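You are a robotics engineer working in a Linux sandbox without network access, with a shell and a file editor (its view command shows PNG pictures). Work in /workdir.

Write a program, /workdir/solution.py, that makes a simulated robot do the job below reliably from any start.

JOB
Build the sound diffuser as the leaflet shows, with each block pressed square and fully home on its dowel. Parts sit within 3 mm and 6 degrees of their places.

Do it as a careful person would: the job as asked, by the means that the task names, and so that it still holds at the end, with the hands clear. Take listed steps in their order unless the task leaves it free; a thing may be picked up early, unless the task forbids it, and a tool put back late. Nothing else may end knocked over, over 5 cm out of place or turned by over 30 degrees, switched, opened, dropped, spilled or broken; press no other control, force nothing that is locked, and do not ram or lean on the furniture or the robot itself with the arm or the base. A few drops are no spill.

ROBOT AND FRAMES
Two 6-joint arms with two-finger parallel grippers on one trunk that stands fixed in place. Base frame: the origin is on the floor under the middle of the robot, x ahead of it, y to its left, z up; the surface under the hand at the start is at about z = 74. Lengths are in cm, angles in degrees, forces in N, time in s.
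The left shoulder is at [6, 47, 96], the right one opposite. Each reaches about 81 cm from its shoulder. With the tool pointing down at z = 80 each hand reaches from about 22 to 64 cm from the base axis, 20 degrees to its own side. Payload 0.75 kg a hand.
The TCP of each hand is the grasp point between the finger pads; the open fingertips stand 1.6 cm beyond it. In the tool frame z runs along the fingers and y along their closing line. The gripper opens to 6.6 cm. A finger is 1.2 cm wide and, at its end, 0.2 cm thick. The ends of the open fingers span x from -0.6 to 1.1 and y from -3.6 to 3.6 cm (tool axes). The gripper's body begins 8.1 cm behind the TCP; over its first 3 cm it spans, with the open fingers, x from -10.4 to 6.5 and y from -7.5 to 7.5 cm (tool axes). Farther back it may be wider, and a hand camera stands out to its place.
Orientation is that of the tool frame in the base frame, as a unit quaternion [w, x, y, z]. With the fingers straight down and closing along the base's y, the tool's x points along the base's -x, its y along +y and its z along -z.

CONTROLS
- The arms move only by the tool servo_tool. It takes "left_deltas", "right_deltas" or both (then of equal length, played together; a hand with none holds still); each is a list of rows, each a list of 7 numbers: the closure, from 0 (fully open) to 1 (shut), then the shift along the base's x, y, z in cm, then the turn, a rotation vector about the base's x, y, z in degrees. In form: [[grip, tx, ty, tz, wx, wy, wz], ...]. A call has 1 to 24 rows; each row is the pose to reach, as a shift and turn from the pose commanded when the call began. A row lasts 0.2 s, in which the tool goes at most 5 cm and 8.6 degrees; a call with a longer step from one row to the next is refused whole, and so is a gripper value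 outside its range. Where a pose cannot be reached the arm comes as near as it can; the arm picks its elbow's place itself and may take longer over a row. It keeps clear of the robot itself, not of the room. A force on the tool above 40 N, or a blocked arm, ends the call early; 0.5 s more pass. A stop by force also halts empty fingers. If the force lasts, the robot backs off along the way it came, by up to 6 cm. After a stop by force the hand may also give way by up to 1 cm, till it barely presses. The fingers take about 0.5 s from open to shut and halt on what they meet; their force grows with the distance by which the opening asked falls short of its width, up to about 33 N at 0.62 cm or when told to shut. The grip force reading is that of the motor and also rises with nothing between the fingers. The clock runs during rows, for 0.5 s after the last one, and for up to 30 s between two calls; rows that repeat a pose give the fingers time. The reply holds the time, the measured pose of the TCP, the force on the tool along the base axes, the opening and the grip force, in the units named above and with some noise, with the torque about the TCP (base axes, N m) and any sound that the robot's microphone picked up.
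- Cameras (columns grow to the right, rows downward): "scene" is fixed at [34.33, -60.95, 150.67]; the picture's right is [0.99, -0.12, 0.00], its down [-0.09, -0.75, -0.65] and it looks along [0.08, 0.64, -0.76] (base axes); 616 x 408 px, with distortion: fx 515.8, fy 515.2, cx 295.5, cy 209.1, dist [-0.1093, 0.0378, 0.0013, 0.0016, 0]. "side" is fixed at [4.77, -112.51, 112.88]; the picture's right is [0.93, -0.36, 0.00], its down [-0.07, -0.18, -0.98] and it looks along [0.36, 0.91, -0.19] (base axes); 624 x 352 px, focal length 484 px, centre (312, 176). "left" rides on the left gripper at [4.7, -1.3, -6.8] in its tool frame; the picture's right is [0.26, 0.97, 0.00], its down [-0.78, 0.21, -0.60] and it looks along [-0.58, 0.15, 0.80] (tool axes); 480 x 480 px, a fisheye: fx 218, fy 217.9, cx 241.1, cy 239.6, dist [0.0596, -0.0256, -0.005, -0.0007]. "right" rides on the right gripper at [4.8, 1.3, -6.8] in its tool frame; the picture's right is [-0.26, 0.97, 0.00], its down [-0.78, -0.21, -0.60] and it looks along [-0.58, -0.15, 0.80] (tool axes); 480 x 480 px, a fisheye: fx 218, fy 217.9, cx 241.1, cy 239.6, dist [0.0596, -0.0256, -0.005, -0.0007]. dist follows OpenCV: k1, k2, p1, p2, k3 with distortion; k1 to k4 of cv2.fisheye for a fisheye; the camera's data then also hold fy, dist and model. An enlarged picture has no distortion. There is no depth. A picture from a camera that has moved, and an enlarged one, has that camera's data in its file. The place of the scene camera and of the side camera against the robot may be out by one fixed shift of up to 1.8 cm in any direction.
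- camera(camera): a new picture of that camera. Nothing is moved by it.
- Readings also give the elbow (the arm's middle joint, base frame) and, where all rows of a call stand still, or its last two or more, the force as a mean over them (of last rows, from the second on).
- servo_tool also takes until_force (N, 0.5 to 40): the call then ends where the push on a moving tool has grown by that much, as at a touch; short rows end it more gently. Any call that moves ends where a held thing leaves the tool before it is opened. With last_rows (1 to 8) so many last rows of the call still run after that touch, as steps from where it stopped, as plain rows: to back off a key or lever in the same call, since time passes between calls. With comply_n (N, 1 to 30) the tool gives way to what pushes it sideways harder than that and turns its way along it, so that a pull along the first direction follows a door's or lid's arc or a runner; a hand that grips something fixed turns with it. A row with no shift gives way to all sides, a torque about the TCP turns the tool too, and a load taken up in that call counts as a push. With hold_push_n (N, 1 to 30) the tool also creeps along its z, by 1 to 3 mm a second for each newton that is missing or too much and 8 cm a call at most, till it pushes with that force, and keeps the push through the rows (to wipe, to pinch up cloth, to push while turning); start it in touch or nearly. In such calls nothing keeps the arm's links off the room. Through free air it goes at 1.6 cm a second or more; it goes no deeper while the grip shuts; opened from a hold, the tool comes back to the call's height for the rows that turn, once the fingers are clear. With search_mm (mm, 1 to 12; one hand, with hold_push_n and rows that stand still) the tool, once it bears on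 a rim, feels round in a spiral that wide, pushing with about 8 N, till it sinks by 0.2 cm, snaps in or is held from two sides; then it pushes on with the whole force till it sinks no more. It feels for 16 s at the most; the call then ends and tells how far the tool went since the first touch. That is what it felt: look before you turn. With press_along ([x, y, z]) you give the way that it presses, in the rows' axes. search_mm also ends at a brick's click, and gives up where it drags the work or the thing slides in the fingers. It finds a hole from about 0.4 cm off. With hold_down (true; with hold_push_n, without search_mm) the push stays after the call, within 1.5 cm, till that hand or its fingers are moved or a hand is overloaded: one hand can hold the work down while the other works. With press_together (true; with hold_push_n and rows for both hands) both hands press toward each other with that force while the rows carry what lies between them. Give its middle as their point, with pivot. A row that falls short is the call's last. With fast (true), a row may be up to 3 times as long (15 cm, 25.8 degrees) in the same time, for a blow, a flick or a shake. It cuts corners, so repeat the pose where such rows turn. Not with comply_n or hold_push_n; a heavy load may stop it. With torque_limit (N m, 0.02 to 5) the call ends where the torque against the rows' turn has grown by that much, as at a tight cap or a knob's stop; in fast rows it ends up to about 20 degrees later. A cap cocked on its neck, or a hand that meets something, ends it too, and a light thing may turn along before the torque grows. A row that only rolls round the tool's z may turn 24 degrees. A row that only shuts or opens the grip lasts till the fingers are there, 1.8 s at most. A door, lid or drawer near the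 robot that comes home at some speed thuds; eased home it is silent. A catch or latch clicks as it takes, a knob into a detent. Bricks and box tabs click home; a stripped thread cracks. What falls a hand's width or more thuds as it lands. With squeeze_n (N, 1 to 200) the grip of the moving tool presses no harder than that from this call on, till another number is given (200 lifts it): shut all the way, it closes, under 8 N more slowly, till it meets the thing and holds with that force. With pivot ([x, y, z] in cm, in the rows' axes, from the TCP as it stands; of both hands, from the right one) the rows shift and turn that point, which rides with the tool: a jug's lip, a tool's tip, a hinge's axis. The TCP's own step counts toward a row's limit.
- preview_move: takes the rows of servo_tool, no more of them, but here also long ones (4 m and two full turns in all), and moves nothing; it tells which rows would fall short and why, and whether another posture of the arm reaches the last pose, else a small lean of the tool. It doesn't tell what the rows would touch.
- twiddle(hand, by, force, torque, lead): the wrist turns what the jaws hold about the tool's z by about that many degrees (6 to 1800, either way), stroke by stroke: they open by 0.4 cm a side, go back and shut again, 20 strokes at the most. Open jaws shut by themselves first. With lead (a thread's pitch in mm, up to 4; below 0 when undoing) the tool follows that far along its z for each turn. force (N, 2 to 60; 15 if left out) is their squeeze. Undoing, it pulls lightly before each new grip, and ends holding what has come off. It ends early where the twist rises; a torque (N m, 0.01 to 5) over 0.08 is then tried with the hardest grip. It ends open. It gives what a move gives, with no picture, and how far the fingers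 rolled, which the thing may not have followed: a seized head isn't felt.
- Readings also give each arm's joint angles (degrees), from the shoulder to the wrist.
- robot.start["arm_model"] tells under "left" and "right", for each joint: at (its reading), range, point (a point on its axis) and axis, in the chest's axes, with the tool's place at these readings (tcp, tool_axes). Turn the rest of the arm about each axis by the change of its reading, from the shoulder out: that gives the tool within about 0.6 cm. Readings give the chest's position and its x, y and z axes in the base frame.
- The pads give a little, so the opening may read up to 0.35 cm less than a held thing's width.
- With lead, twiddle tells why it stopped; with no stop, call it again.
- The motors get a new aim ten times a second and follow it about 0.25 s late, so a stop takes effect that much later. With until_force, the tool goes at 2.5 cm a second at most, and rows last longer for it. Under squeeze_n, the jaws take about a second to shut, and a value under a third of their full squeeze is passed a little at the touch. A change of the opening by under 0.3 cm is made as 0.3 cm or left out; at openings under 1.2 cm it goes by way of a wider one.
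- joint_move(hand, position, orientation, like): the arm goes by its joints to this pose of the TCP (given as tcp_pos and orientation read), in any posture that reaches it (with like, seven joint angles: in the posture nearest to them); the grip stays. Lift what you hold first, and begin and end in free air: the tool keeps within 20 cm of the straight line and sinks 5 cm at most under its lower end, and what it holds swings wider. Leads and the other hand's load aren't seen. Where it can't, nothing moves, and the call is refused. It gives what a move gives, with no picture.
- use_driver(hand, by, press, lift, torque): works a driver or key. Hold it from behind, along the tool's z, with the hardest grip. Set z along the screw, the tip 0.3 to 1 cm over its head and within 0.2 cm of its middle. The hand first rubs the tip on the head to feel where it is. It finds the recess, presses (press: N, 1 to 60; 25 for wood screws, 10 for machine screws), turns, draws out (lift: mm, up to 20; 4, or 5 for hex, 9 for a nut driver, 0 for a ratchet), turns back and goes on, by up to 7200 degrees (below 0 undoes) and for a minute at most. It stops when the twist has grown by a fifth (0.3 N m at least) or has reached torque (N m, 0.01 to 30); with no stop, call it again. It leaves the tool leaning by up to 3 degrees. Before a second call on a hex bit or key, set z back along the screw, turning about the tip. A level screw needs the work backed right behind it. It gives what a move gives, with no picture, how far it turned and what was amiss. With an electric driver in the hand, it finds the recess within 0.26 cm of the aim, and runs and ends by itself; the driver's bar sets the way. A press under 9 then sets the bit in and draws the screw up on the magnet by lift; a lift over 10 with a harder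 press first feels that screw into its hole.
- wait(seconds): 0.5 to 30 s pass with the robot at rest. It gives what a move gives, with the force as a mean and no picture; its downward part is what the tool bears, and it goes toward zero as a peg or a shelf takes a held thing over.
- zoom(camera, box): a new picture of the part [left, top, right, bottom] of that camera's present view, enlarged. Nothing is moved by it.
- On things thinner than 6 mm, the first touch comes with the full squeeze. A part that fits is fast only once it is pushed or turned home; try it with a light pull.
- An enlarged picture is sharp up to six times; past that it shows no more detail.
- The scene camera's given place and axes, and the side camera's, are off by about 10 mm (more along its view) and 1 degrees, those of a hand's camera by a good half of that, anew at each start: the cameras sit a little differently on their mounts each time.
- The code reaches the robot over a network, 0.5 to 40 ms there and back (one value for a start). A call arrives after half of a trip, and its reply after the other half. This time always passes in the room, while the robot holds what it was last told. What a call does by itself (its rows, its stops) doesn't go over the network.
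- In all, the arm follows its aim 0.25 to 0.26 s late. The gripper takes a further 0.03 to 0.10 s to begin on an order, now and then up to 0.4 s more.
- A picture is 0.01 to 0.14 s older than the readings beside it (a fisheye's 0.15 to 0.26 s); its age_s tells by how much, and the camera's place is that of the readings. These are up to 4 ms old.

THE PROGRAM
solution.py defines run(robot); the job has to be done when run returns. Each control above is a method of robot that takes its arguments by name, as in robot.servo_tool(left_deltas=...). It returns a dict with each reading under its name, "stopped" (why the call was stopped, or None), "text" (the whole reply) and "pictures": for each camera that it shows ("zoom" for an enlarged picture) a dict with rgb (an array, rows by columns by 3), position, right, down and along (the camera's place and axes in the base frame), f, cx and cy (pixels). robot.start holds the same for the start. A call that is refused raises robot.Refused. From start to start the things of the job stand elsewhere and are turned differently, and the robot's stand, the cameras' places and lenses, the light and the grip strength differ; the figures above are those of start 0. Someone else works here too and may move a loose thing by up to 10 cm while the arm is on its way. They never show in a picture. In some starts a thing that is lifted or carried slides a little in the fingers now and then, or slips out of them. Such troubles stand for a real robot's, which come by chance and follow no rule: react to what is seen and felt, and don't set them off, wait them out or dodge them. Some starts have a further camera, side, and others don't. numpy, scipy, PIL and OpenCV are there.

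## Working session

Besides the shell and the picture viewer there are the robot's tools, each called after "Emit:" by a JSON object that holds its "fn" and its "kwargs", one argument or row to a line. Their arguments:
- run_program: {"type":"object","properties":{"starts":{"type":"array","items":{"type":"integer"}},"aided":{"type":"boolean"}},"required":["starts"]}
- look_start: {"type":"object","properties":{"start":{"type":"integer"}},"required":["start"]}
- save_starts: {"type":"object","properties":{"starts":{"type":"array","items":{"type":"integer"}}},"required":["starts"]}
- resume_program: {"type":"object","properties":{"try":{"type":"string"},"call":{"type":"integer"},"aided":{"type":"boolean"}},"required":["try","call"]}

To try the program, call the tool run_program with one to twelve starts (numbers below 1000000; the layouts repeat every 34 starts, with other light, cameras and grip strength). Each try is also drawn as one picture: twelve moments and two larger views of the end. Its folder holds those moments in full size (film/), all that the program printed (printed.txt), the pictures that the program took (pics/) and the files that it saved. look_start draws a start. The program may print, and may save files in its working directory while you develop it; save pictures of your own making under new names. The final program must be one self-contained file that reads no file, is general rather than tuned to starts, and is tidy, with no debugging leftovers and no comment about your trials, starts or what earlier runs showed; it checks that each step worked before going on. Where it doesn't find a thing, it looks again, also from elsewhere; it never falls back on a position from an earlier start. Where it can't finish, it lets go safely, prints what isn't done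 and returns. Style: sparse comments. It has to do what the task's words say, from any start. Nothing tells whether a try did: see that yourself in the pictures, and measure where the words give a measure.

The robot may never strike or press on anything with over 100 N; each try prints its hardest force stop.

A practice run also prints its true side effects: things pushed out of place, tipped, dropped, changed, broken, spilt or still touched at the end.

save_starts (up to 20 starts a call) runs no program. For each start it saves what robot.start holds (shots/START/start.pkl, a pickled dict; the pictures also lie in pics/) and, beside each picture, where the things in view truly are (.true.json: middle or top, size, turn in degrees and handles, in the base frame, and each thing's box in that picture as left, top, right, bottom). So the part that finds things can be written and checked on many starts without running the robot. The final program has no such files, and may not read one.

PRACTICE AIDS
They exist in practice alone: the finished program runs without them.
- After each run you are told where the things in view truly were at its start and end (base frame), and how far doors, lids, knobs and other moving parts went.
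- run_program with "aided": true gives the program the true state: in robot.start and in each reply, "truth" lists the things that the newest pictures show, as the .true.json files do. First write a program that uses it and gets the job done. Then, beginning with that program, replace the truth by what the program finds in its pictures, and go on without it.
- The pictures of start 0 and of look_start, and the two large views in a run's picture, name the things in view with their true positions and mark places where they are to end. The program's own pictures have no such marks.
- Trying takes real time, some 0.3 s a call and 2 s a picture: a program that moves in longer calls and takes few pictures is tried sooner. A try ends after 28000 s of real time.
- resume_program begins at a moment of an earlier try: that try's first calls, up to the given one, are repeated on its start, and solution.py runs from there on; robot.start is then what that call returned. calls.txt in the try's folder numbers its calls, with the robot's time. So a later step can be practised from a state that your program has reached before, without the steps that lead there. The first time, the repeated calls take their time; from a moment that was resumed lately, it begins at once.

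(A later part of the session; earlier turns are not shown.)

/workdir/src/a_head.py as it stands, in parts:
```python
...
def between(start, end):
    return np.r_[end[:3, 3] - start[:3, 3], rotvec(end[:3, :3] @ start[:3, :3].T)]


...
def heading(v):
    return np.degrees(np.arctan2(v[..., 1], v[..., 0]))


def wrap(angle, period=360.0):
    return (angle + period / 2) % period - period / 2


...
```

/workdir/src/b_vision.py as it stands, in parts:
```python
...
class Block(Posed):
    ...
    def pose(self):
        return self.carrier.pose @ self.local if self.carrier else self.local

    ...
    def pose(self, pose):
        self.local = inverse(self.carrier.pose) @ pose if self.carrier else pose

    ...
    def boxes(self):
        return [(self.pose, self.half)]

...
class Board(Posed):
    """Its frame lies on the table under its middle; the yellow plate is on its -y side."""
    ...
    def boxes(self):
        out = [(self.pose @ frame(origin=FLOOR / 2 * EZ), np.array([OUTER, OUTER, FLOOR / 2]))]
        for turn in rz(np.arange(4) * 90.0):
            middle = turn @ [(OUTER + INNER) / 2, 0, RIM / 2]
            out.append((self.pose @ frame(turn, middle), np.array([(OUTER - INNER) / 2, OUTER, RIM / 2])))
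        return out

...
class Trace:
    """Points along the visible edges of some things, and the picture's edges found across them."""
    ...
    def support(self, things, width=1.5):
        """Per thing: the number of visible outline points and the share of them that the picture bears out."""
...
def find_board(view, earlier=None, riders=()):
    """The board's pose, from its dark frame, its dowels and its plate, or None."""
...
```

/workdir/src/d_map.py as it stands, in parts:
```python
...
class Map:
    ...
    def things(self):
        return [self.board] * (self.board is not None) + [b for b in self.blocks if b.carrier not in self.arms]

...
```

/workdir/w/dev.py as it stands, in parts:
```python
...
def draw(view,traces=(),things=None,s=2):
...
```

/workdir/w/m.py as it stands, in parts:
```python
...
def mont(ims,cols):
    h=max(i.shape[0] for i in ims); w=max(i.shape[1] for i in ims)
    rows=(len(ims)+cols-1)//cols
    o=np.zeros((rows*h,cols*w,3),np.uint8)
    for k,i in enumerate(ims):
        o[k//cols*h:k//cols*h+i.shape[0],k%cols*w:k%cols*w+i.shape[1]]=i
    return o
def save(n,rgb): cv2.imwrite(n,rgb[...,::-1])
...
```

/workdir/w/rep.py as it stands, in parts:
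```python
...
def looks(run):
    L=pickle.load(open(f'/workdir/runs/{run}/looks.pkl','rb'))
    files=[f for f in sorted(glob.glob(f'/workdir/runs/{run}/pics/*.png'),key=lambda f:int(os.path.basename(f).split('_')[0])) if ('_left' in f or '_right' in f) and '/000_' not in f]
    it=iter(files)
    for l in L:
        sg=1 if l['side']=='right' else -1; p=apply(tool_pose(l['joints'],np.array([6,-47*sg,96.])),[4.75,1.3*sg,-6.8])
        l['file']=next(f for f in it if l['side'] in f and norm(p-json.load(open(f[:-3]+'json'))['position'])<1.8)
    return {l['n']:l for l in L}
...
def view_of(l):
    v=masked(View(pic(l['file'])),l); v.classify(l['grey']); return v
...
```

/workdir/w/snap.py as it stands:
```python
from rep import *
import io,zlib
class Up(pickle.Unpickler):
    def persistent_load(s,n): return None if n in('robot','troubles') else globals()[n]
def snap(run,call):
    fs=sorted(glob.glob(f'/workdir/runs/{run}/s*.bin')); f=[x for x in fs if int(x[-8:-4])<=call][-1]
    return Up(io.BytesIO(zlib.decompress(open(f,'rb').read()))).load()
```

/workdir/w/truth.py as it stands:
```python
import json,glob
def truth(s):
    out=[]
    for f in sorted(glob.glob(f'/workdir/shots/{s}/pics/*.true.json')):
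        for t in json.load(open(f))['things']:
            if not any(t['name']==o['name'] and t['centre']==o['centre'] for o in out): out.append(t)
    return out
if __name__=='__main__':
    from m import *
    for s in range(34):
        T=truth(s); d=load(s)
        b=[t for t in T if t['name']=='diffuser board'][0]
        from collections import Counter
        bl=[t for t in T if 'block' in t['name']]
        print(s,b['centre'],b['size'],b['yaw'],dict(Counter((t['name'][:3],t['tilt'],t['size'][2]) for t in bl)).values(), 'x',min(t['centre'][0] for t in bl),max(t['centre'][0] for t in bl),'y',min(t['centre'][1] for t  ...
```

```bash
cd /workdir/src; cat f_job.py
```

```text
# ---------------------------------------------------------------- the job

# Places to look from: x, y toward the arm's side, z, outward tilt and roll.
VANTAGE = ((46, 10, 100, 15, 140), (57, 22, 98, 35, 150), (45, 32, 98, 10, 80), (40, 16, 102, 0, 40),
           (36, 28, 96, -15, -10), (52, 20, 95, 38, -80), (44, 4, 96, 22, -145))


class Job:
    """Each step is chosen from the map as it stands, so one that fails is made good by the next."""

    def __init__(self, robot):
        self.troubles = (Halted, robot.Refused, ValueError)
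        self.arms = [Arm(robot, "right"), Arm(robot, "left")]
        self.world = Map(self.arms)
        self.active, self.errand, self.searches, self.stalls = self.arms[1], (), 0, 0
        self.tour, self.views, self.unsure = [], [], []

    def build(self):
        for _ in range(300):
            try:
                if not self.advance():
                    break
            except self.troubles as trouble:
                self.recover(trouble)

    def advance(self):
        """Takes the next step; False if there is none to take."""
        world, pending = self.world, self.world.pending()
        if world.usable is None:
            return self.survey()
        if world.board.trust < 0.9:
            return self.search()
        if self.active.load:
            return self.deliver(self.active)
        for block in world.loose():
            if world.cell_under(block):
                return self.secure(block)
        if not pending:
            return not self.inspect()
        kind = min((PLAN[r][c] for r, c in pending), key=STEPS.index)
        blocks = [b for b in world.known(kind) if not b.cell]
        if world.complete():
            self.searches, world.lost = 0, []
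        elif self.searches < 16 or not blocks:
            return self.search()
        cells = [(r, c) for r, c in pending if PLAN[r][c] == kind]
        if self.put_aside(world.strays(), swept(world.board, 0, 3.0)) or self.make_room(4.0):
            return True
        if len(cells) == COUNT[kind] and self.bring_in(kind):
            return True
        plan = Plan(world, kind, cells)
        cost, block = plan.easiest(blocks)
        if cost > 9 and (self.unblock(kind, cells, blocks, cost) or self.make_room(0.5)):
            return True
        if cost < np.inf:
            return self.fetch(plan, block)
        self.stalls += 1
        return self.stalls < 16 and (any(self.nudge(b, cells) for b in blocks) or self.search(blocks))

    # Moving about

    def use(self, arm):
        if self.active is not arm:
            self.park(self.active)
        self.active = arm

    def ready(self, arm, opening):
        self.use(arm)
        self.rise(arm)
        arm.grip(opening)

    def park(self, arm):
        self.travel(arm, frame(pointing(10 * arm.sign, 0), [27, -42 * arm.sign, 104]))

    def headroom(self, arm, pose, least):
        """The pose raised till the hand and its load are clear of all round them, as far as the arm goes."""
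        need = max(least, 1.5 - self.world.terrain().clearance(pose[None], hand_points(arm), 1.75)[0, 0])
        options = shifted(pose, np.linspace(need, 0, 12)[:, None] * EZ)
        return options[np.argmax(arm.reaches(options))]

    def rise(self, arm, least=0.0):
        pose = self.headroom(arm, arm.pose, least)
        if pose[2, 3] > arm.pose[2, 3] + 0.3:
            arm.line(pose, 0.5)

    def travel(self, arm, pose):
        self.rise(arm)
        arm.anchor()
        arm.follow(route(arm, np.clip(arm.solve(pose), LOW, HIGH), self.world.terrain()), 0.8 if arm.load else 1.0)

    def hover(self, arm, pose, least):
        self.travel(arm, self.headroom(arm, pose, least))
        return self.world.look(arm)

    def descend(self, arm, pose):
        arm.line(pose, 0.3)
        if arm.pose[2, 3] > pose[2, 3] + 0.45:
            raise Halted("the hand met something on its way down")

    # Looking

    def survey(self):
        """One more picture of the tour that calibrates both arms and maps the table."""
        if not self.tour:
            if self.searches == 4:
                return False
            jitter = self.world.dice.uniform(-1, 1, 5) * [4, 6, 2, 5, 12] * (self.searches > 0)
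            self.tour, self.searches = [(a, v + jitter) for a in self.arms for v in VANTAGE], self.searches + 1
        arm, (x, y, z, tilt, roll) = self.tour.pop(0)
        point = np.array([x, -y * arm.sign, z])
        self.use(arm)
        view = self.hover(arm, frame(pointing(heading(point - arm.base), tilt, roll * arm.sign), point), 0)
        self.views += [view] * arm.oriented
        if not self.tour and all(self.world.calibrated(a) for a in self.arms):
            self.world.stake_out(self.views)
            self.views, self.searches = [], 0
        return True

    def observe(self, point, axis=None):
        choice = viewpoint(self.world, [self.active] if self.active.load else self.arms, point, axis)
        if not choice:
            return None
        arm, pose = choice
        self.ready(arm, 0 if arm.load else max(arm.opening, PINCH))
        return self.hover(arm, pose, 0)

    def search(self, blocks=()):
        """Takes one more look for what is amiss, by turns near its last place and anywhere; False after too many."""
        world, turn = self.world, self.searches % 16
        places = [world.board.pose[:3, 3]] if world.board.trust < 0.9 else [b.pose[:3, 3] for b in blocks] or world.lost
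        if places and turn < 8:
            point = places[-1 - turn // 2 % len(places)] + world.dice.normal(0, 1.5 * turn, 3)
        else:
            point = world.dice.choice(GRID[world.usable > 0])
        self.searches += 1
        self.observe(np.r_[point[:2], TABLE + 2])
        return self.searches < 64

    def inspect(self):
        """Checks the finished diffuser from several sides and takes from the map what is not there."""
        world, shares = self.world, {}
        for _ in range(3):
            view = self.observe(world.board.pose[:3, 3] + 8 * EZ)
            for block in world.seated() if view and view.support[world.board][1] > 0.6 else []:
                count, seen = view.support[block]
                shares.setdefault(block, []).extend([seen] * int(count > 15))
        for block in [b for b, seen in shares.items() if len(seen) > 1 and max(seen) < 0.25]:
            world.drop(block)
        return not world.pending()

    # Making room

    def shared_area(self):
        """The part of the table that both arms reach, where they hand blocks over."""
        return np.uint8(distances(self.arms, GRID).max(0) < 64)

    def make_room(self, gain):
        """If the board had better be nearer to an arm: clears its way or, with the way clear, slides it."""
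        world = self.world
        for _ in range(4):
            shift = board_slide(world, gain)
            if shift is None:
                return False
            blocks, goal = in_the_way(world, shift), Board(shifted(world.board.pose, shift))
            if not blocks:
                handles = [(board_handle(world, part), part) for part in (shift, shift / 2)]
                return any(handle and self.slide(*handle, part) for handle, part in handles)
            if self.put_aside(blocks, swept(world.board, shift, 1.5) | swept(goal, 0, 3.0), goal.pose[:3, 3]):
                return True
            for block in blocks:
                block.stuck += 1
        return False

    def put_aside(self, blocks, reserved, goal=None):
        for area in (reserved | self.shared_area(), reserved):
            plans = [Plan(self.world, kind, (), area, goal) for kind in STEPS if any(b.kind == kind for b in blocks)]
            options = [(*plan.easiest([b for b in blocks if b.kind == plan.kind]), plan) for plan in plans]
            cost, block, plan = min(options + [(np.inf, None, None)], key=lambda o: o[0])
            if cost < np.inf:
                return self.fetch(plan, block)
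        return False

    def bring_in(self, kind):
        """Fetches a far block of a later step if the blocks of the steps before would bar the way to it."""
        world = self.world
        for block in world.loose():
            if block.kind != kind and distances(self.arms, block.pose[:3, 3]).min() > 63:
                plan = Plan(world, block.kind, (), swept(world.board, 0, 3.0))
                built = [Block(PLAN[r][c], world.board.pose @ seat_pose(PLAN[r][c], (r, c))) for r, c in world.pending()]
                later = plan.pickup(block, [b for b in built if b.length <= block.length])[0]
                if later > plan.pickup(block)[0] + 3 and self.put_aside([block], swept(world.board, 0, 3.0)):
                    return True
        return False

    def unblock(self, kind, cells, blocks, present):
        """Puts aside a block that keeps the wanted ones from being taken or handed over."""
        world, shared = self.world, self.shared_area()
        others = [b for b in world.loose() if b not in blocks]
        crowding = [b for b in others if min(norm(b.pose[:3, 3] - t.pose[:3, 3]) for t in blocks) < 15]
        central = [b for b in others if shared[on_grid(b.corners())].any()]
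        for group in [[b] for b in crowding] + [central, crowding, others]:
            cost, block = Plan(world, kind, cells, without=group).easiest(blocks)
            if cost < present - 2:
                reserved = shared | swept(world.board, 0, 3.0) | footprint(block.corners(), 8.0)
                if self.put_aside([b for b in group if reserved[on_grid(b.corners())].any()], reserved):
                    return True
        return False

    def nudge(self, block, cells):
        """Pushes a block that no hand can take as it lies."""
        world, before = self.world, block.pose
        choice = nudging(Plan(world, block.kind, cells, without=[block]), block)
        if not choice:
            return False
        arm, start, stroke, outcome = choice
        self.ready(arm, NARROW)
        self.hover(arm, start, 6.0)
        if block in world.blocks and norm(between(before, block.pose)[:3]) < 0.7:
            self.descend(arm, start)
            arm.line(shifted(start, stroke), 0.25, False)
            block.pose, block.trust = outcome, 0.5
            world.loosen(block, resting(1.5, 15))
            arm.line(shifted(start, 0.4 * stroke), 0.4)
            self.rise(arm, 6.0)
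            self.observe(outcome[:3, 3])
        return True

    def slide(self, arm, tool, width, shift):
        world, board = self.world, self.world.board
        grasp, before = inverse(board.pose) @ tool, board.pose
        self.ready(arm, width + 1.6)
        self.hover(arm, tool, 6.0)
        if norm(between(before, board.pose)[:3]) > 1.5 or in_the_way(world, shift, 0.0):
            return True
        arm.line(shifted(board.pose @ grasp, 2.0 * EZ), 0.4)
        world.look(arm)
        self.descend(arm, board.pose @ grasp)
        arm.grip(0)
        if abs(arm.gap - width) > 0.3:
            raise Halted("the board is not between the fingers")
        start, before = arm.pose, board.pose
        try:
            arm.line(shifted(start, shift), 0.3, False)
        finally:
            board.pose, board.trust = shifted(before, (arm.pose - start)[:3, 3] * [1, 1, 0]), -0.5
            world.loosen(board, resting(1, 4))
        arm.grip(width + 1.6)
        self.rise(arm, 5.0)
        return True

    # Handling blocks

    def fetch(self, plan, block):
        world = self.world
        if plan.cells and block.hole_odds < SURE:
            block.peeks += 1
            self.observe(block.pose[:3, 3], block.pose[:3, 2])
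            block.weigh_hole(SURE * (block.peeks > 3))
            return True
        _, arm, grasp, opening = plan.pickup(block)
        before = block.pose

        def unmoved(view, share):
            change, (count, seen) = between(before, block.pose), view.support.get(block, (0, 0))
            if block in world.blocks and count > 15 and seen < share:
                block.failures.append(before @ grasp)
                return False
            return block in world.blocks and norm(change[:3]) < 0.7 and norm(change[3:]) < 7

        self.ready(arm, opening)
        if not unmoved(self.hover(arm, before @ grasp, 5.5), 0.55):
            return True
        arm.line(shifted(block.pose @ grasp, 2.5 * EZ), 0.4)
        if not unmoved(world.look(arm), 0.45):
            return True
        block.failures.append(before @ grasp)
        self.descend(arm, block.pose @ grasp)
        arm.grip(0)
        if not arm.holds():
            world.loosen(block, resting(1, 10))
            raise Halted("the block is not between the fingers")
        world.forget(block)
        block.ride(arm)
        block.local, block.failures, block.stuck, block.presses = squared(block.local), [], 0, 0
        arm.load, self.errand, self.stalls = block, plan.errand, 0
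        self.rise(arm, 3.0)
        world.look(arm)
        return True

    def deliver(self, arm):
        for errand, gap in ((self.errand, 0), ((), 0), ((), 0.4), ((), 0.8), ((), 1.5)):
            cost, pose, cell = Plan(self.world, arm.load.kind, *errand).destination(arm, gap)
            if cell and cost < np.inf:
                return self.seat(arm, inverse(self.world.board.pose) @ pose, cell)
            if cost < np.inf:
                return self.place(arm, pose, gap)
        return False

    def still_held(self, arm, grasp):
        change = between(grasp, arm.load.local)
        return norm(change[:3]) < 0.4 and norm(change[3:]) < 4

    def place(self, arm, pose, gap):
        block, grasp = arm.load, arm.load.local
        self.hover(arm, pose @ inverse(grasp), 2.5 + gap)
        taken = self.world.terrain().clearance(pose[None], lattice(block.half, (3, 3, 5)), 0.5) < -0.5
        if taken or not self.still_held(arm, grasp):
            return True
        block.failures.append(pose)
        arm.line(shifted(pose, (gap - 0.1) * EZ) @ inverse(block.local), 0.3)
        if block.pose[2, 3] > pose[2, 3] + gap + 0.45 and len(block.failures) < 3:
            raise Halted("the block met something on its way down")
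        block.pose = frame(pose[:3, :3], [*block.pose[:2, 3], pose[2, 3]])
        return self.release(arm, resting(0.25, 2))

    def release(self, arm, errors):
        block, arm.load = arm.load, None
        block.ride(None)
        block.trust, block.failures = 1.5, []
        self.world.loosen(block, errors)
        arm.grip(PINCH)
        self.rise(arm, 4.5)
        self.world.look(arm)
        return True

    def seat(self, arm, home, cell):
        """Lowers the block past its neighbours onto its dowel; home is in the board's frame."""
        world, block, board = self.world, arm.load, self.world.board
        grasp, before = block.local, board.pose
        foot = apply(grasp, -block.half * EZ)

        def goal(height, offset=(0, 0)):
            return board.pose @ shifted(home, [*offset, height]) @ inverse(block.local)

        def above():
            return (inverse(board.pose) @ block.pose)[2, 3] - home[2, 3]

        def confirm():
            world.look(arm)
            if not self.still_held(arm, grasp) or board.trust < 0.9 or norm(between(before, board.pose)[:3]) > 1:
                raise Halted("the block or the board has shifted")

        self.travel(arm, self.headroom(arm, goal(0), skyline(world, cell) + 2.0))
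        confirm()
        for level, offset in levels(world, cell):
            for attempt in range(5):
                arm.line(goal(level + 0.6, offset), 0.3)
                if attempt or level == skyline(world, cell) or not offset.any():
                    confirm()
                aim = offset + (attempt > 1) * 0.15 * rz(120.0 * attempt)[:2, 0]
                arm.settle(goal(level + 0.3, aim), foot, 0.08)
                arm.line(goal(level - 0.85, aim), 0.2, False)
                for force in (6, 11):
                    if above() > level - 0.5:
                        arm.press(goal(above(), aim), foot, force, 4)
                if above() <= level - 0.5:
                    break
                block.failures += [board.pose @ home] * (attempt % 2)
                block.weigh_hole(-min(1.0, block.hole_odds) * (not offset.any()))
            else:
                raise Halted("the block does not go down")
        arm.line(goal(0.1), 0.2, False)
        world.look(arm)
        if above() > 0.9:
            raise Halted("the block is not on its dowel")
        arm.press(goal(above()), foot, 14)
        arm.press(arm.pose, foot, 2)
        return self.release(arm, spread(0.1, 0.1, 0.2, 1, 1, 1.5))

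    def secure(self, block):
        """Presses a block that is on its dowel fully home with the fingertips, and checks how it sits."""
        world, cell = self.world, self.world.cell_under(block)
        block.presses += 1
        choice = block.presses < 5 and tamping(world, block)
        if choice:
            arm, touch = choice
            self.ready(arm, NARROW)
            self.hover(arm, block.pose @ touch, 2.5)
            if block not in world.blocks or not world.cell_under(block):
                return True
            arm.line(block.pose @ touch, 0.3, False)
            firm = arm.bear_down(block.pose @ touch)
            self.rise(arm, 4.5)
            arm.grip(PINCH)
            view = world.look(arm)
            if block not in world.blocks or not firm or view.support[block][1] < 0.5:
                return True
        error = between(seat_pose(block.kind, cell), squared_up(inverse(world.board.pose) @ block.pose))
        home = norm(error[:3]) < 0.25 and norm(error[3:]) < 5
        if home or not choice:
            world.forget(block)
            block.carrier, block.cell, block.trust = world.board, cell, 2.5
            block.local = nudged(seat_pose(block.kind, cell), error * [0, 0, 0, 0, 0, 1])
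            self.unsure += [cell] * (not home)
        return True

    def recover(self, trouble):
        arm = self.active
        try:
            if arm.load and not arm.holds():
                block, arm.load = arm.load, None
                self.world.drop(block)
            if not arm.load and arm.opening == 0:
                arm.grip(min(OPEN, max(arm.gap + 1.2, 2.6)))
            self.rise(arm, 3.0)
            self.world.look(arm)
        except self.troubles:
            pass

    def finish(self):
        """Puts down what is still held and takes the hand out of the way."""
        arm, self.errand = self.active, ()
        for _ in range(6):
            try:
                if not arm.load:
                    return self.park(arm)
                if not self.deliver(arm):
                    arm.line(shifted(arm.pose, -self.world.terrain().clearance(arm.pose[None], hand_points(arm), 0)[0, 0] * EZ))
                    self.release(arm, resting(1, 10))
            except self.troubles as trouble:
                self.recover(trouble)


def levels(world, cell):
    """The heights at which a block passes its neighbours' tops and the dowel's, each with a shift away from them."""
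    away = {}
    for other in world.seated():
        step = (cell_centre(cell) - cell_centre(other.cell))[:2] / PITCH
        if norm(step) < 1.5:
            away[other.length] = away.get(other.length, 0) + step / norm(step) ** 4
    return [(h, 0.16 * np.clip(2 * away[h], -1, 1)) for h in sorted(away, reverse=True)] + [(DOWEL_TOP - FLOOR, np.zeros(2))]


def squared(local):
    """The pose in the tool frame that a block takes once the pads lie flat on two of its sides."""
    sides = np.vstack([local[:3, :2].T, -local[:3, :2].T])
    side = sides[sides[:, 1].argmax()]
    turn = rot(unit(np.cross(side, EY)) * np.degrees(np.arccos(min(side[1], 1))))
    middle = turn @ (local[:3, 3] - PAD * EZ) + PAD * EZ
    return frame(turn @ local[:3, :3], middle * [1, 0, 1])


def squared_up(pose):
    """The same upright block, described by the frame that is turned least."""
    options = np.concatenate([pose @ SPINS, pose @ frame(rx(180)) @ SPINS])
    return options[np.trace(options, axis1=1, axis2=2).argmax()]


def run(robot):
    job = Job(robot)
    try:
        job.build()
    finally:
        job.finish()
    for label, cells in (("no block is seated in", job.world.pending()), ("the block may not be fully home in", job.unsure)):
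        if cells:
            print("Not done:", label, ", ".join(f"row {r + 1} column {c + 1}" for r, c in cells))
```

```bash
cd /workdir/w; cat t1.py; cat dev.py; cat rep.py; cat brief.py; cat ../src/build.sh; cat ../src/x_log.py
```

```text
from snap import *
L=looks('021_start3'); ims=[]
v=view_of(L[8]); B=Board(L[8]['board']); a0=adjust
def adjust(views,things,movers,cov,sch,*k):
    p=things[0].pose; r=a0(views,things,movers,cov,sch,*k); c,s=r[0][0].support(things); print(p[:3,3],heading(p[:3,0]).round(),'->',between(p,things[0].pose),c,s)
    if abs(wrap(heading(p[:3,0])+90))<45: ims.append(draw(v,r[0],things,s=2)[:420,330:790])
    return r
find_board(v,B.pose); save('a.png',mont(ims,3))
import sys,os,pickle,time,glob
SRC='/workdir/src/'
for _f in sorted(glob.glob(SRC+'[a-w]_*.py')): exec(compile(open(_f).read(),_f,'exec'))
from m import load,mont,save
from truth import truth
np.set_printoptions(precision=2,suppress=True,linewidth=200)
def from_truth(T):
    out=[]
    for t in T:
        if 'board' in t['name']: out.insert(0,Board(frame(rz(t['yaw']),[*t['centre'][:2],TABLE])@frame(origin=[0,.05,0])))
        elif 'block' in t['name']:
            out.append(Block(t['name'].split()[0],frame(rz(t['yaw'])@ry(t['tilt']),t['centre'])))
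    return out
def draw(view,traces=(),things=None,s=2):
    im=cv2.resize(np.clip(255*(view.rgb/255)**.8,0,255).astype(np.uint8),None,fx=s,fy=s,interpolation=cv2.INTER_CUBIC)
    m=cv2.resize(view.clear,None,fx=s,fy=s,interpolation=cv2.INTER_NEAREST)==0
    im[m]=im[m]*0.8+np.array([0,0,50])
    for tr in traces:
        P,g,w=tr.residuals(things,1.5); U=(view.project(P)+.5)*s-.5
        for u,ww in zip(U,w): cv2.circle(im,tuple(int(x) for x in u.round()),1,(0,255,0) if ww>.15 else (255,255,0) if ww>.03 else (255,0,0),-1)
    return im
from dev import *
import json
def looks(run):
    L=pickle.load(open(f'/workdir/runs/{run}/looks.pkl','rb'))
    files=[f for f in sorted(glob.glob(f'/workdir/runs/{run}/pics/*.png'),key=lambda f:int(os.path.basename(f).split('_')[0])) if ('_left' in f or '_right' in f) and '/000_' not in f]
    it=iter(files)
    for l in L:
        sg=1 if l['side']=='right' else -1; p=apply(tool_pose(l['joints'],np.array([6,-47*sg,96.])),[4.75,1.3*sg,-6.8])
        l['file']=next(f for f in it if l['side'] in f and norm(p-json.load(open(f[:-3]+'json'))['position'])<1.8)
    return {l['n']:l for l in L}
def pic(f):
    d=json.load(open(f[:-3]+'json')); d['rgb']=cv2.imread(f)[...,::-1].copy(); return d
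def masked(v,l,margin=5):
    a=Arm.__new__(Arm); sg=1 if l['side']=='right' else -1
    tool=tool_pose(l['joints']+l['error'][:6],np.array([6,-47*sg,96.])+l['error'][6:9])
    v.pose=inverse(tool)@l['pose']
    pieces=[np.vstack(p) for f in finger_sections(l['gap']) for p in zip(f,f[1:])]
    for p in pieces+[BODY[0,0]+CORNERS*BODY[0,1]*[1,.2,1]+y*EY for y in range(-6,7,3)]: v.cover(v.clear,p,0,margin)
    v.pose=l['pose']; return v
def view_of(l):
    v=masked(View(pic(l['file'])),l); v.classify(l['grey']); return v
def things_of(l):
    B=Board(l['board']); out=[B]
    for k,p,c,t,h,held in l['blocks']:
        if not held: out.append(Block(k,p))
    return out
if __name__=='__main__':
    L=looks(sys.argv[1]); x,y=np.meshgrid(np.arange(95,15,-.125),np.arange(80,-80,-.125),indexing='ij'); P=np.stack([x,y,0*x+74],-1)
    best=np.full(x.shape,1e9); im=np.zeros(x.shape+(3,))
    for n in range(1,15):
        v=view_of(L[n]); px=v.project(P); d=np.where(v.is_clear(px),norm(P-v.pose[:3,3]),1e9); m=d<best; im[m]=v.pick(v.rgb,px)[m]; best=np.minimum(best,d)
    im=np.uint8(255*(im/255)**.7).copy()
    for X in range(20,95,10): cv2.line(im,(0,(95-X)*8),(1280,(95-X)*8),(255,255,255)); cv2.putText(im,str(X),(2,(95-X)*8-2),0,.4,(255,255,0))
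    for Y in range(-70,80,10): cv2.line(im,((80-Y)*8,0),((80-Y)*8,640),(255,255,255)); cv2.putText(im,str(Y),((80-Y)*8+2,12),0,.4,(255,255,0))
    save('a.png',im)
import sys,re
for run in sys.argv[1:]:
    o=run+':'
    for l in open(f'/workdir/runs/{run}/out.txt'):
        t=l[:4].strip(); w=l[5:].split()
        if not w: continue
        if w[0]=='FETCH':
            m=re.search(r'(aside)? (\w)\w+ (\w\w)\w+\((.*?),(.*?),.*cost (\S+) tilt (\d+) open (\S+) hole (\S+)',l)
            o+=' |%s %s%s%s(%d,%d)%s%s'%(t,'p'*bool(m[1]),m[2].upper(),m[3],float(m[4]),float(m[5]),'X'*(m[8]=='6.6'),'?'*(float(m[9])<3))
        elif w[0]=='PLACE': o+='>'+w[1][0]
        elif w[0]=='SEAT': o+='>S'+w[1][1]+w[2][0]
        elif w[0]=='press': o+='w' if 'sway' in l else ''
        elif w[0]=='SECURE': o+=' T'
        elif w[0]=='NOT': o+='!'
        elif w[0]=='TROUBLE': o+=' [%s %s]'%(t,re.sub(r'the |\(.*?\)','',l[13:].split(' gap')[0])[:52])
        elif w[0]=='SEARCH': o+=' s' if w[-1][0]!='-' and float(w[-1])>.9 else ' b'
        elif w[0] in('SLIDE','UNBLOCK','NUDGE','INSPECT','REACH','SOUND'): o+=' '+w[0]
        elif w[0]=='drop': o+=' -'+w[1][:2]
        elif w[0]=='END': o+=' '+l.strip()[:60]
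    print(re.sub(r'(( \S+){1,3}?)\1{3,}',lambda m:m[1]+'*%d'%(len(m[0])//len(m[1])),o))
#!/bin/sh
cd /workdir/src; cat [a-w]_*.py "$@" > ../solution.py; python -m py_compile ../solution.py


# ---- development logging
import pickle, time, traceback, io, zlib, base64
np.set_printoptions(precision=2, suppress=True, linewidth=250)
OUT = open('out.txt', 'w'); S = dict(t=0, n=0, calls=0, truth=None, looks=[], step=0)
def P(*a): print('%4.0f' % S['t'], *a, file=OUT, flush=True)
class Spy:
    def __init__(s, r): s.r = r; s.start = r.start; s.Refused = r.Refused
    def __getattr__(s, n):
        def f(**k):
            o = getattr(s.r, n)(**k); S['calls'] += 1; S['text'] = str(o.get('stopped')); S['t'] = o.get('clock', S['t'])
            if n == 'camera': S['truth'] = o.get('truth')
            for l in o.get('text', '').split('\n'):
                if 'sound' in l or 'thud' in l or 'click' in l: P('   SOUND', l[:150])
                if 'out of reach' in l: P('   REACH', l[:250])
            return o
        return f
class Pk(pickle.Pickler):
    def persistent_id(s, o):
        if isinstance(o, Spy): return 'robot'
        if o is S['J'].troubles: return 'troubles'
        if isinstance(o, type) and globals().get(o.__name__) is o: return o.__name__
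class Up(pickle.Unpickler):
    def persistent_load(s, n): return S[n] if n in ('robot', 'troubles') else globals()[n]
def name(b): return '%s(%.1f,%.1f,%.1f)' % (b.kind, *b.pose[:3, 3])
def wrap_(cls, n, before=None, after=None):
    f = getattr(cls, n)
    def g(*a, **k):
        if before: before(*a)
        r = f(*a, **k)
        if after: after(r, *a)
        return r
    setattr(cls, n, g)
tilt_ = lambda t: '%.0f' % np.degrees(np.arccos(np.clip(-t[2, 2], -1, 1)))
def after_look(v, W, a):
    S['n'] += 1; txt = ''
    if a.load:
        txt = ' load %.2f %s' % (a.load.seen, between(S.get('grasp', a.load.local), a.load.local)[[0, 2, 4]]); S['grasp'] = a.load.local
        if 'home' in S: txt += ' err %s' % between(S['home'], inverse(W.board.pose) @ a.load.pose)
    else: S.pop('grasp', 0)
    n, sup = np.array(list(v.support.values()) or [[0, 0]]).T
    low = [name(t) + '%.1f' % s[1] for t, s in v.support.items() if s[0] > 20 and s[1] < .6]
    sl = between(inverse(a.slack) @ a.pose, a.pose)
    new = ['+' + name(b) for b in W.blocks if b not in S.get('had', ())] if W.usable is not None else []; S['had'] = list(W.blocks)
    P('   v%03d c%d %s n%d sup %.2f/%d slack %.2f/%.2f' % (S['n'], S['calls'], a.side[0], len(W.blocks), n @ sup / max(1, n.sum()), n.sum(), norm(sl[:3]), norm(sl[3:])) + txt, *low, *new)
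    S['looks'].append(dict(n=S['n'], call=S['calls'], side=a.side, joints=a.joints, gap=a.gap, error=a.error, pose=v.pose, grey=a.grey, truth=S['truth'], board=W.board and W.board.pose, blocks=[(b.kind, b.pose, b.cell, b.trust, b.hole_odds, b is a.load) for b in W.blocks]))
wrap_(Map, 'look', None, after_look)
wrap_(Map, 'drop', lambda W, b: b.proven and P('   drop', name(b)))
def before_fetch(J, plan, b):
    c, a, g, o = plan.pickup(b); P('FETCH', '' if plan.cells else 'aside', a.side, name(b), 'cost %.1f tilt %s open %.1f hole %.1f' % (c, tilt_(b.pose @ g), o, b.hole_odds), 'q', a.solve(b.pose @ g).round())
wrap_(Job, 'fetch', before_fetch)
wrap_(Job, 'place', lambda J, a, p, g: P('PLACE', 'up' if p[2, 2] > .9 else 'lying', p[:2, 3], g, 'tilt', tilt_(p @ inverse(a.load.local))))
def before_seat(J, a, h, c): S['home'] = h; P('SEAT', c, a.load.kind, a.side, 'tilt', tilt_(h @ inverse(a.load.local)), 'q', a.solve(J.world.board.pose @ h @ inverse(a.load.local)).round())
wrap_(Job, 'seat', before_seat, lambda r, *a: S.pop('home', 0))
err_ = lambda J, b, c: between(seat_pose(b.kind, c), squared_up(inverse(J.world.board.pose) @ b.pose))
def before_secure(J, b): S['cell'] = J.world.cell_under(b); P('SECURE', name(b), err_(J, b, S['cell']))
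wrap_(Job, 'secure', before_secure, lambda r, J, b: P('   fixed' if b.cell else '   NOT FIXED', S.get('err')))
sq0 = squared_up
def squared_up(p):
    r = sq0(p); S['err'] = np.r_[wrap(r[:2, 3] - PITCH / 2, PITCH), wrap(r[2, 3] - FLOOR, 1.5), rotvec(r[:3, :3])]; return r
wrap_(Job, 'slide', lambda J, a, t, w, s: P('SLIDE', a.side, s, w, 'tilt', tilt_(t), 'from', J.world.board.pose[:2, 3], heading(J.world.board.pose[:3, 0])))
wrap_(Job, 'search', lambda J, *a: P('SEARCH', J.searches, [len(J.world.known(k)) for k in STEPS], 'board %.1f' % J.world.board.trust))
wrap_(Job, 'unblock', lambda J, *a: P('UNBLOCK', a[0], a[-1]))
wrap_(Job, 'nudge', lambda J, b, c: P('NUDGE', name(b)))
wrap_(Job, 'inspect', lambda J: P('INSPECT'))
def before_recover(J, t):
    P('TROUBLE', str(t)[:110], 'gap', J.active.gap, J.active.force); S.pop('home', 0)
    if isinstance(t, ValueError): P(traceback.format_exc())
wrap_(Job, 'recover', before_recover)
wrap_(Map, 'stake_out', None, lambda r, W, v: P('SURVEYED', np.array(W.bounds), ' '.join('%s%.1f/%.1f' % (b.kind[:2], b.trust, b.hole_odds) for b in W.blocks)))
def at_(a):
    return ['at', between(S['home'], inverse(S['J'].world.board.pose) @ a.load.pose)[:3]] if 'home' in S and a.load else []
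wrap_(Arm, 'bear_down', lambda a, p: S.update(F0=a.force[2]), lambda r, a, p: P('      bear', r, S['F0'], a.force, S['text'][:90], 'miss', between(p, a.pose)[:3]))
def after_line(r, a, pose, pace=.5, learn=True):
    if not learn or pace <= .3: P('      line miss', between(pose, a.pose)[:3], *at_(a))
wrap_(Arm, 'line', None, after_line)
wrap_(Arm, 'press', None, lambda r, a, p, pt, f, sw=0: P('      press %.0f' % f, 'sway' * (sw > 0), 'F', a.force, 'miss', between(p, a.pose)[:3], *at_(a)))
wrap_(Arm, 'grip', None, lambda r, a, o: o or a.load or P('      gap', a.gap))
def before_advance(J):
    S['step'] += 1
    if J.world.usable is not None:
        f = io.BytesIO(); Pk(f).dump(J); open('s%04d.bin' % S['calls'], 'wb').write(zlib.compress(f.getvalue()))
    if S['t'] > S.get('until', 3500): raise SystemError('time')
wrap_(Job, 'advance', before_advance)
wrap_(Job, 'build', lambda J: S.update(J=J))
run0 = run
def run(robot):
    try:
        S['robot'] = Spy(robot); S['troubles'] = (Halted, robot.Refused, ValueError)
        if 'STATE' in globals():
            J = Up(io.BytesIO(zlib.decompress(base64.b64decode(STATE)))).load(); globals()['Job'].__new__ = lambda *a: J; Job.__init__ = lambda *a: None
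            S['until'] = robot.start['clock'] + SPAN; S['calls'] = CALL
        run0(S['robot'])
    except SystemError: pass
    except Exception: P(traceback.format_exc()); raise
    finally:
        P('END cpu %.0f steps %d' % (time.process_time(), S['step']), 'pending', S['J'].world.pending()); pickle.dump(S['looks'], open('looks.pkl', 'wb'))
```

```bash
cd /workdir/w; cat > t1.py <<'E'
from snap import *
import dev
L=looks('021_start3'); ims=[]
for n in range(8,15):
    v=view_of(L[n]); B=Board(L[n]['board']); a0=dev.adjust
    def adj(views,things,movers,cov,sch,*k):
        p=things[0].pose; r=a0(views,things,movers,cov,sch,*k); c,s=r[0][0].support(things)
        if abs(wrap(heading(p[:3,0])-heading(B.pose[:3,0])))<45:
            print('  ',p[:3,3],heading(p[:3,0]).round(),'->',between(p,things[0].pose),c,s)
            if n==8: ims.append(draw(v,r[0],things,s=2))
        return r
    dev.adjust=adj
    print(n,B.pose[:3,3],heading(B.pose[:3,0]))
    r=dev.find_board(v,B.pose); dev.adjust=a0; print('   found',r is not None)
save('a.png',mont([cv2.resize(i,None,fx=.6,fy=.6) for i in ims],3))
E
OMP_NUM_THREADS=1 python t1.py
```

```text
8 [48.88 -1.24 74.  ] -89.80472724515256
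   [ 48.5 -20.5  74. ] -90.0 -> [ 0.1  -0.56  0.48  0.84  0.39  1.7 ] [75] [0.5]
   [ 49.2 -21.2  74. ] -86.0 -> [-0.52  0.07  0.41  0.7  -0.37 -1.73] [75] [0.5]
   [63.2 60.  74. ] -92.0 -> [ 0.36 -0.08 -0.43 -0.5  -0.8   1.23] [48] [0.45]
   found False
9 [48.88 -1.24 74.  ] -89.80472724515256
   [61.8 61.4 74. ] -90.0 -> [ 0.85  0.22 -0.03  0.05  0.18  0.53] [20] [0.65]
   [62.5 60.  74. ] -96.0 -> [ 0.38  0.66  0.55 -0.1   0.36  4.41] [20] [0.64]
   [ 52.  -22.6  74. ] -86.0 -> [-0.08 -0.68  0.53  0.22  1.22  5.03] [41] [0.44]
   found False
10 [48.88 -1.24 74.  ] -89.80472724515256
   [47.1 62.8 74. ] -90.0 -> [ 0.38  0.19 -0.65 -2.89  0.98  0.98] [105] [0.28]
   [46.4 63.5 74. ] -82.0 -> [-0.04  0.54  0.67 -0.83  1.6  -2.99] [91] [0.44]
   [46.4 64.2 74. ] -86.0 -> [-0.38  0.32  0.45 -0.14  1.32 -1.68] [85] [0.51]
   found False
11 [48.88 -1.24 74.  ] -89.80472724515256
   [52.  62.1 74. ] -86.0 -> [ 0.96 -0.2   0.25  0.76  0.35 -2.82] [78] [0.44]
   [52.  62.8 74. ] -82.0 -> [ 0.82  0.39  0.34 -1.02  1.66 -7.  ] [76] [0.44]
   [52.  47.4 74. ] -90.0 -> [ 0.9   0.15 -0.06 -0.43  0.17 -1.7 ] [88] [0.36]
   found False
12 [48.88 -1.24 74.  ] -89.80472724515256
   [51.3 62.8 74. ] -82.0 -> [ 1.09  1.4  -1.09  0.42  3.26 -5.02] [131] [0.48]
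   [52.  48.1 74. ] -90.0 -> [ 1.24  0.86 -1.17 -0.64  2.37  2.64] [144] [0.45]
   [52.  58.6 74. ] -86.0 -> [ 0.85  0.92 -1.42  0.72  1.86 -0.66] [172] [0.45]
   found False
13 [48.88 -1.24 74.  ] -89.80472724515256
   [45.  -7.2 74. ] -86.0 -> [-0.05  0.22 -0.05 -0.66 -0.02 -0.77] [82] [0.4]
   [ 24.7 -25.4  74. ] -100.0 -> [-0.12 -0.22  0.79 -0.59 -0.38 -2.53] [35] [0.28]
   [ 24.7 -26.1  74. ] -96.0 -> [-0.   -0.31  0.8  -0.07 -0.68 -1.2 ] [38] [0.28]
   found False
14 [49.03 -0.83 74.  ] -89.9072481842033
   [49.2 -0.9 74. ] -86.0 -> [-0.18  0.11  0.08  0.08 -0.15 -3.84] [215] [0.89]
   [49.2 -0.9 74. ] -92.0 -> [-0.18  0.11  0.07  0.07 -0.14  2.14] [215] [0.89]
   [49.2 -0.9 74. ] -90.0 -> [-0.18  0.11  0.07  0.07 -0.14  0.15] [215] [0.89]
   found True
```

```bash
cd /workdir/w; cat > t1.py <<'E'
from snap import *
import dev
L=looks('021_start3'); ims=[]
for n in (8,9,10,11,12,13):
    v=view_of(L[n]); B=Board(L[14]['board'])
    tr=Trace(v,[B],B.boxes(),3)
    ims.append(draw(v,[tr],[B],s=1))
save('a.png',mont(ims,3))
E
OMP_NUM_THREADS=1 python t1.py
```

```text
(no output)
```

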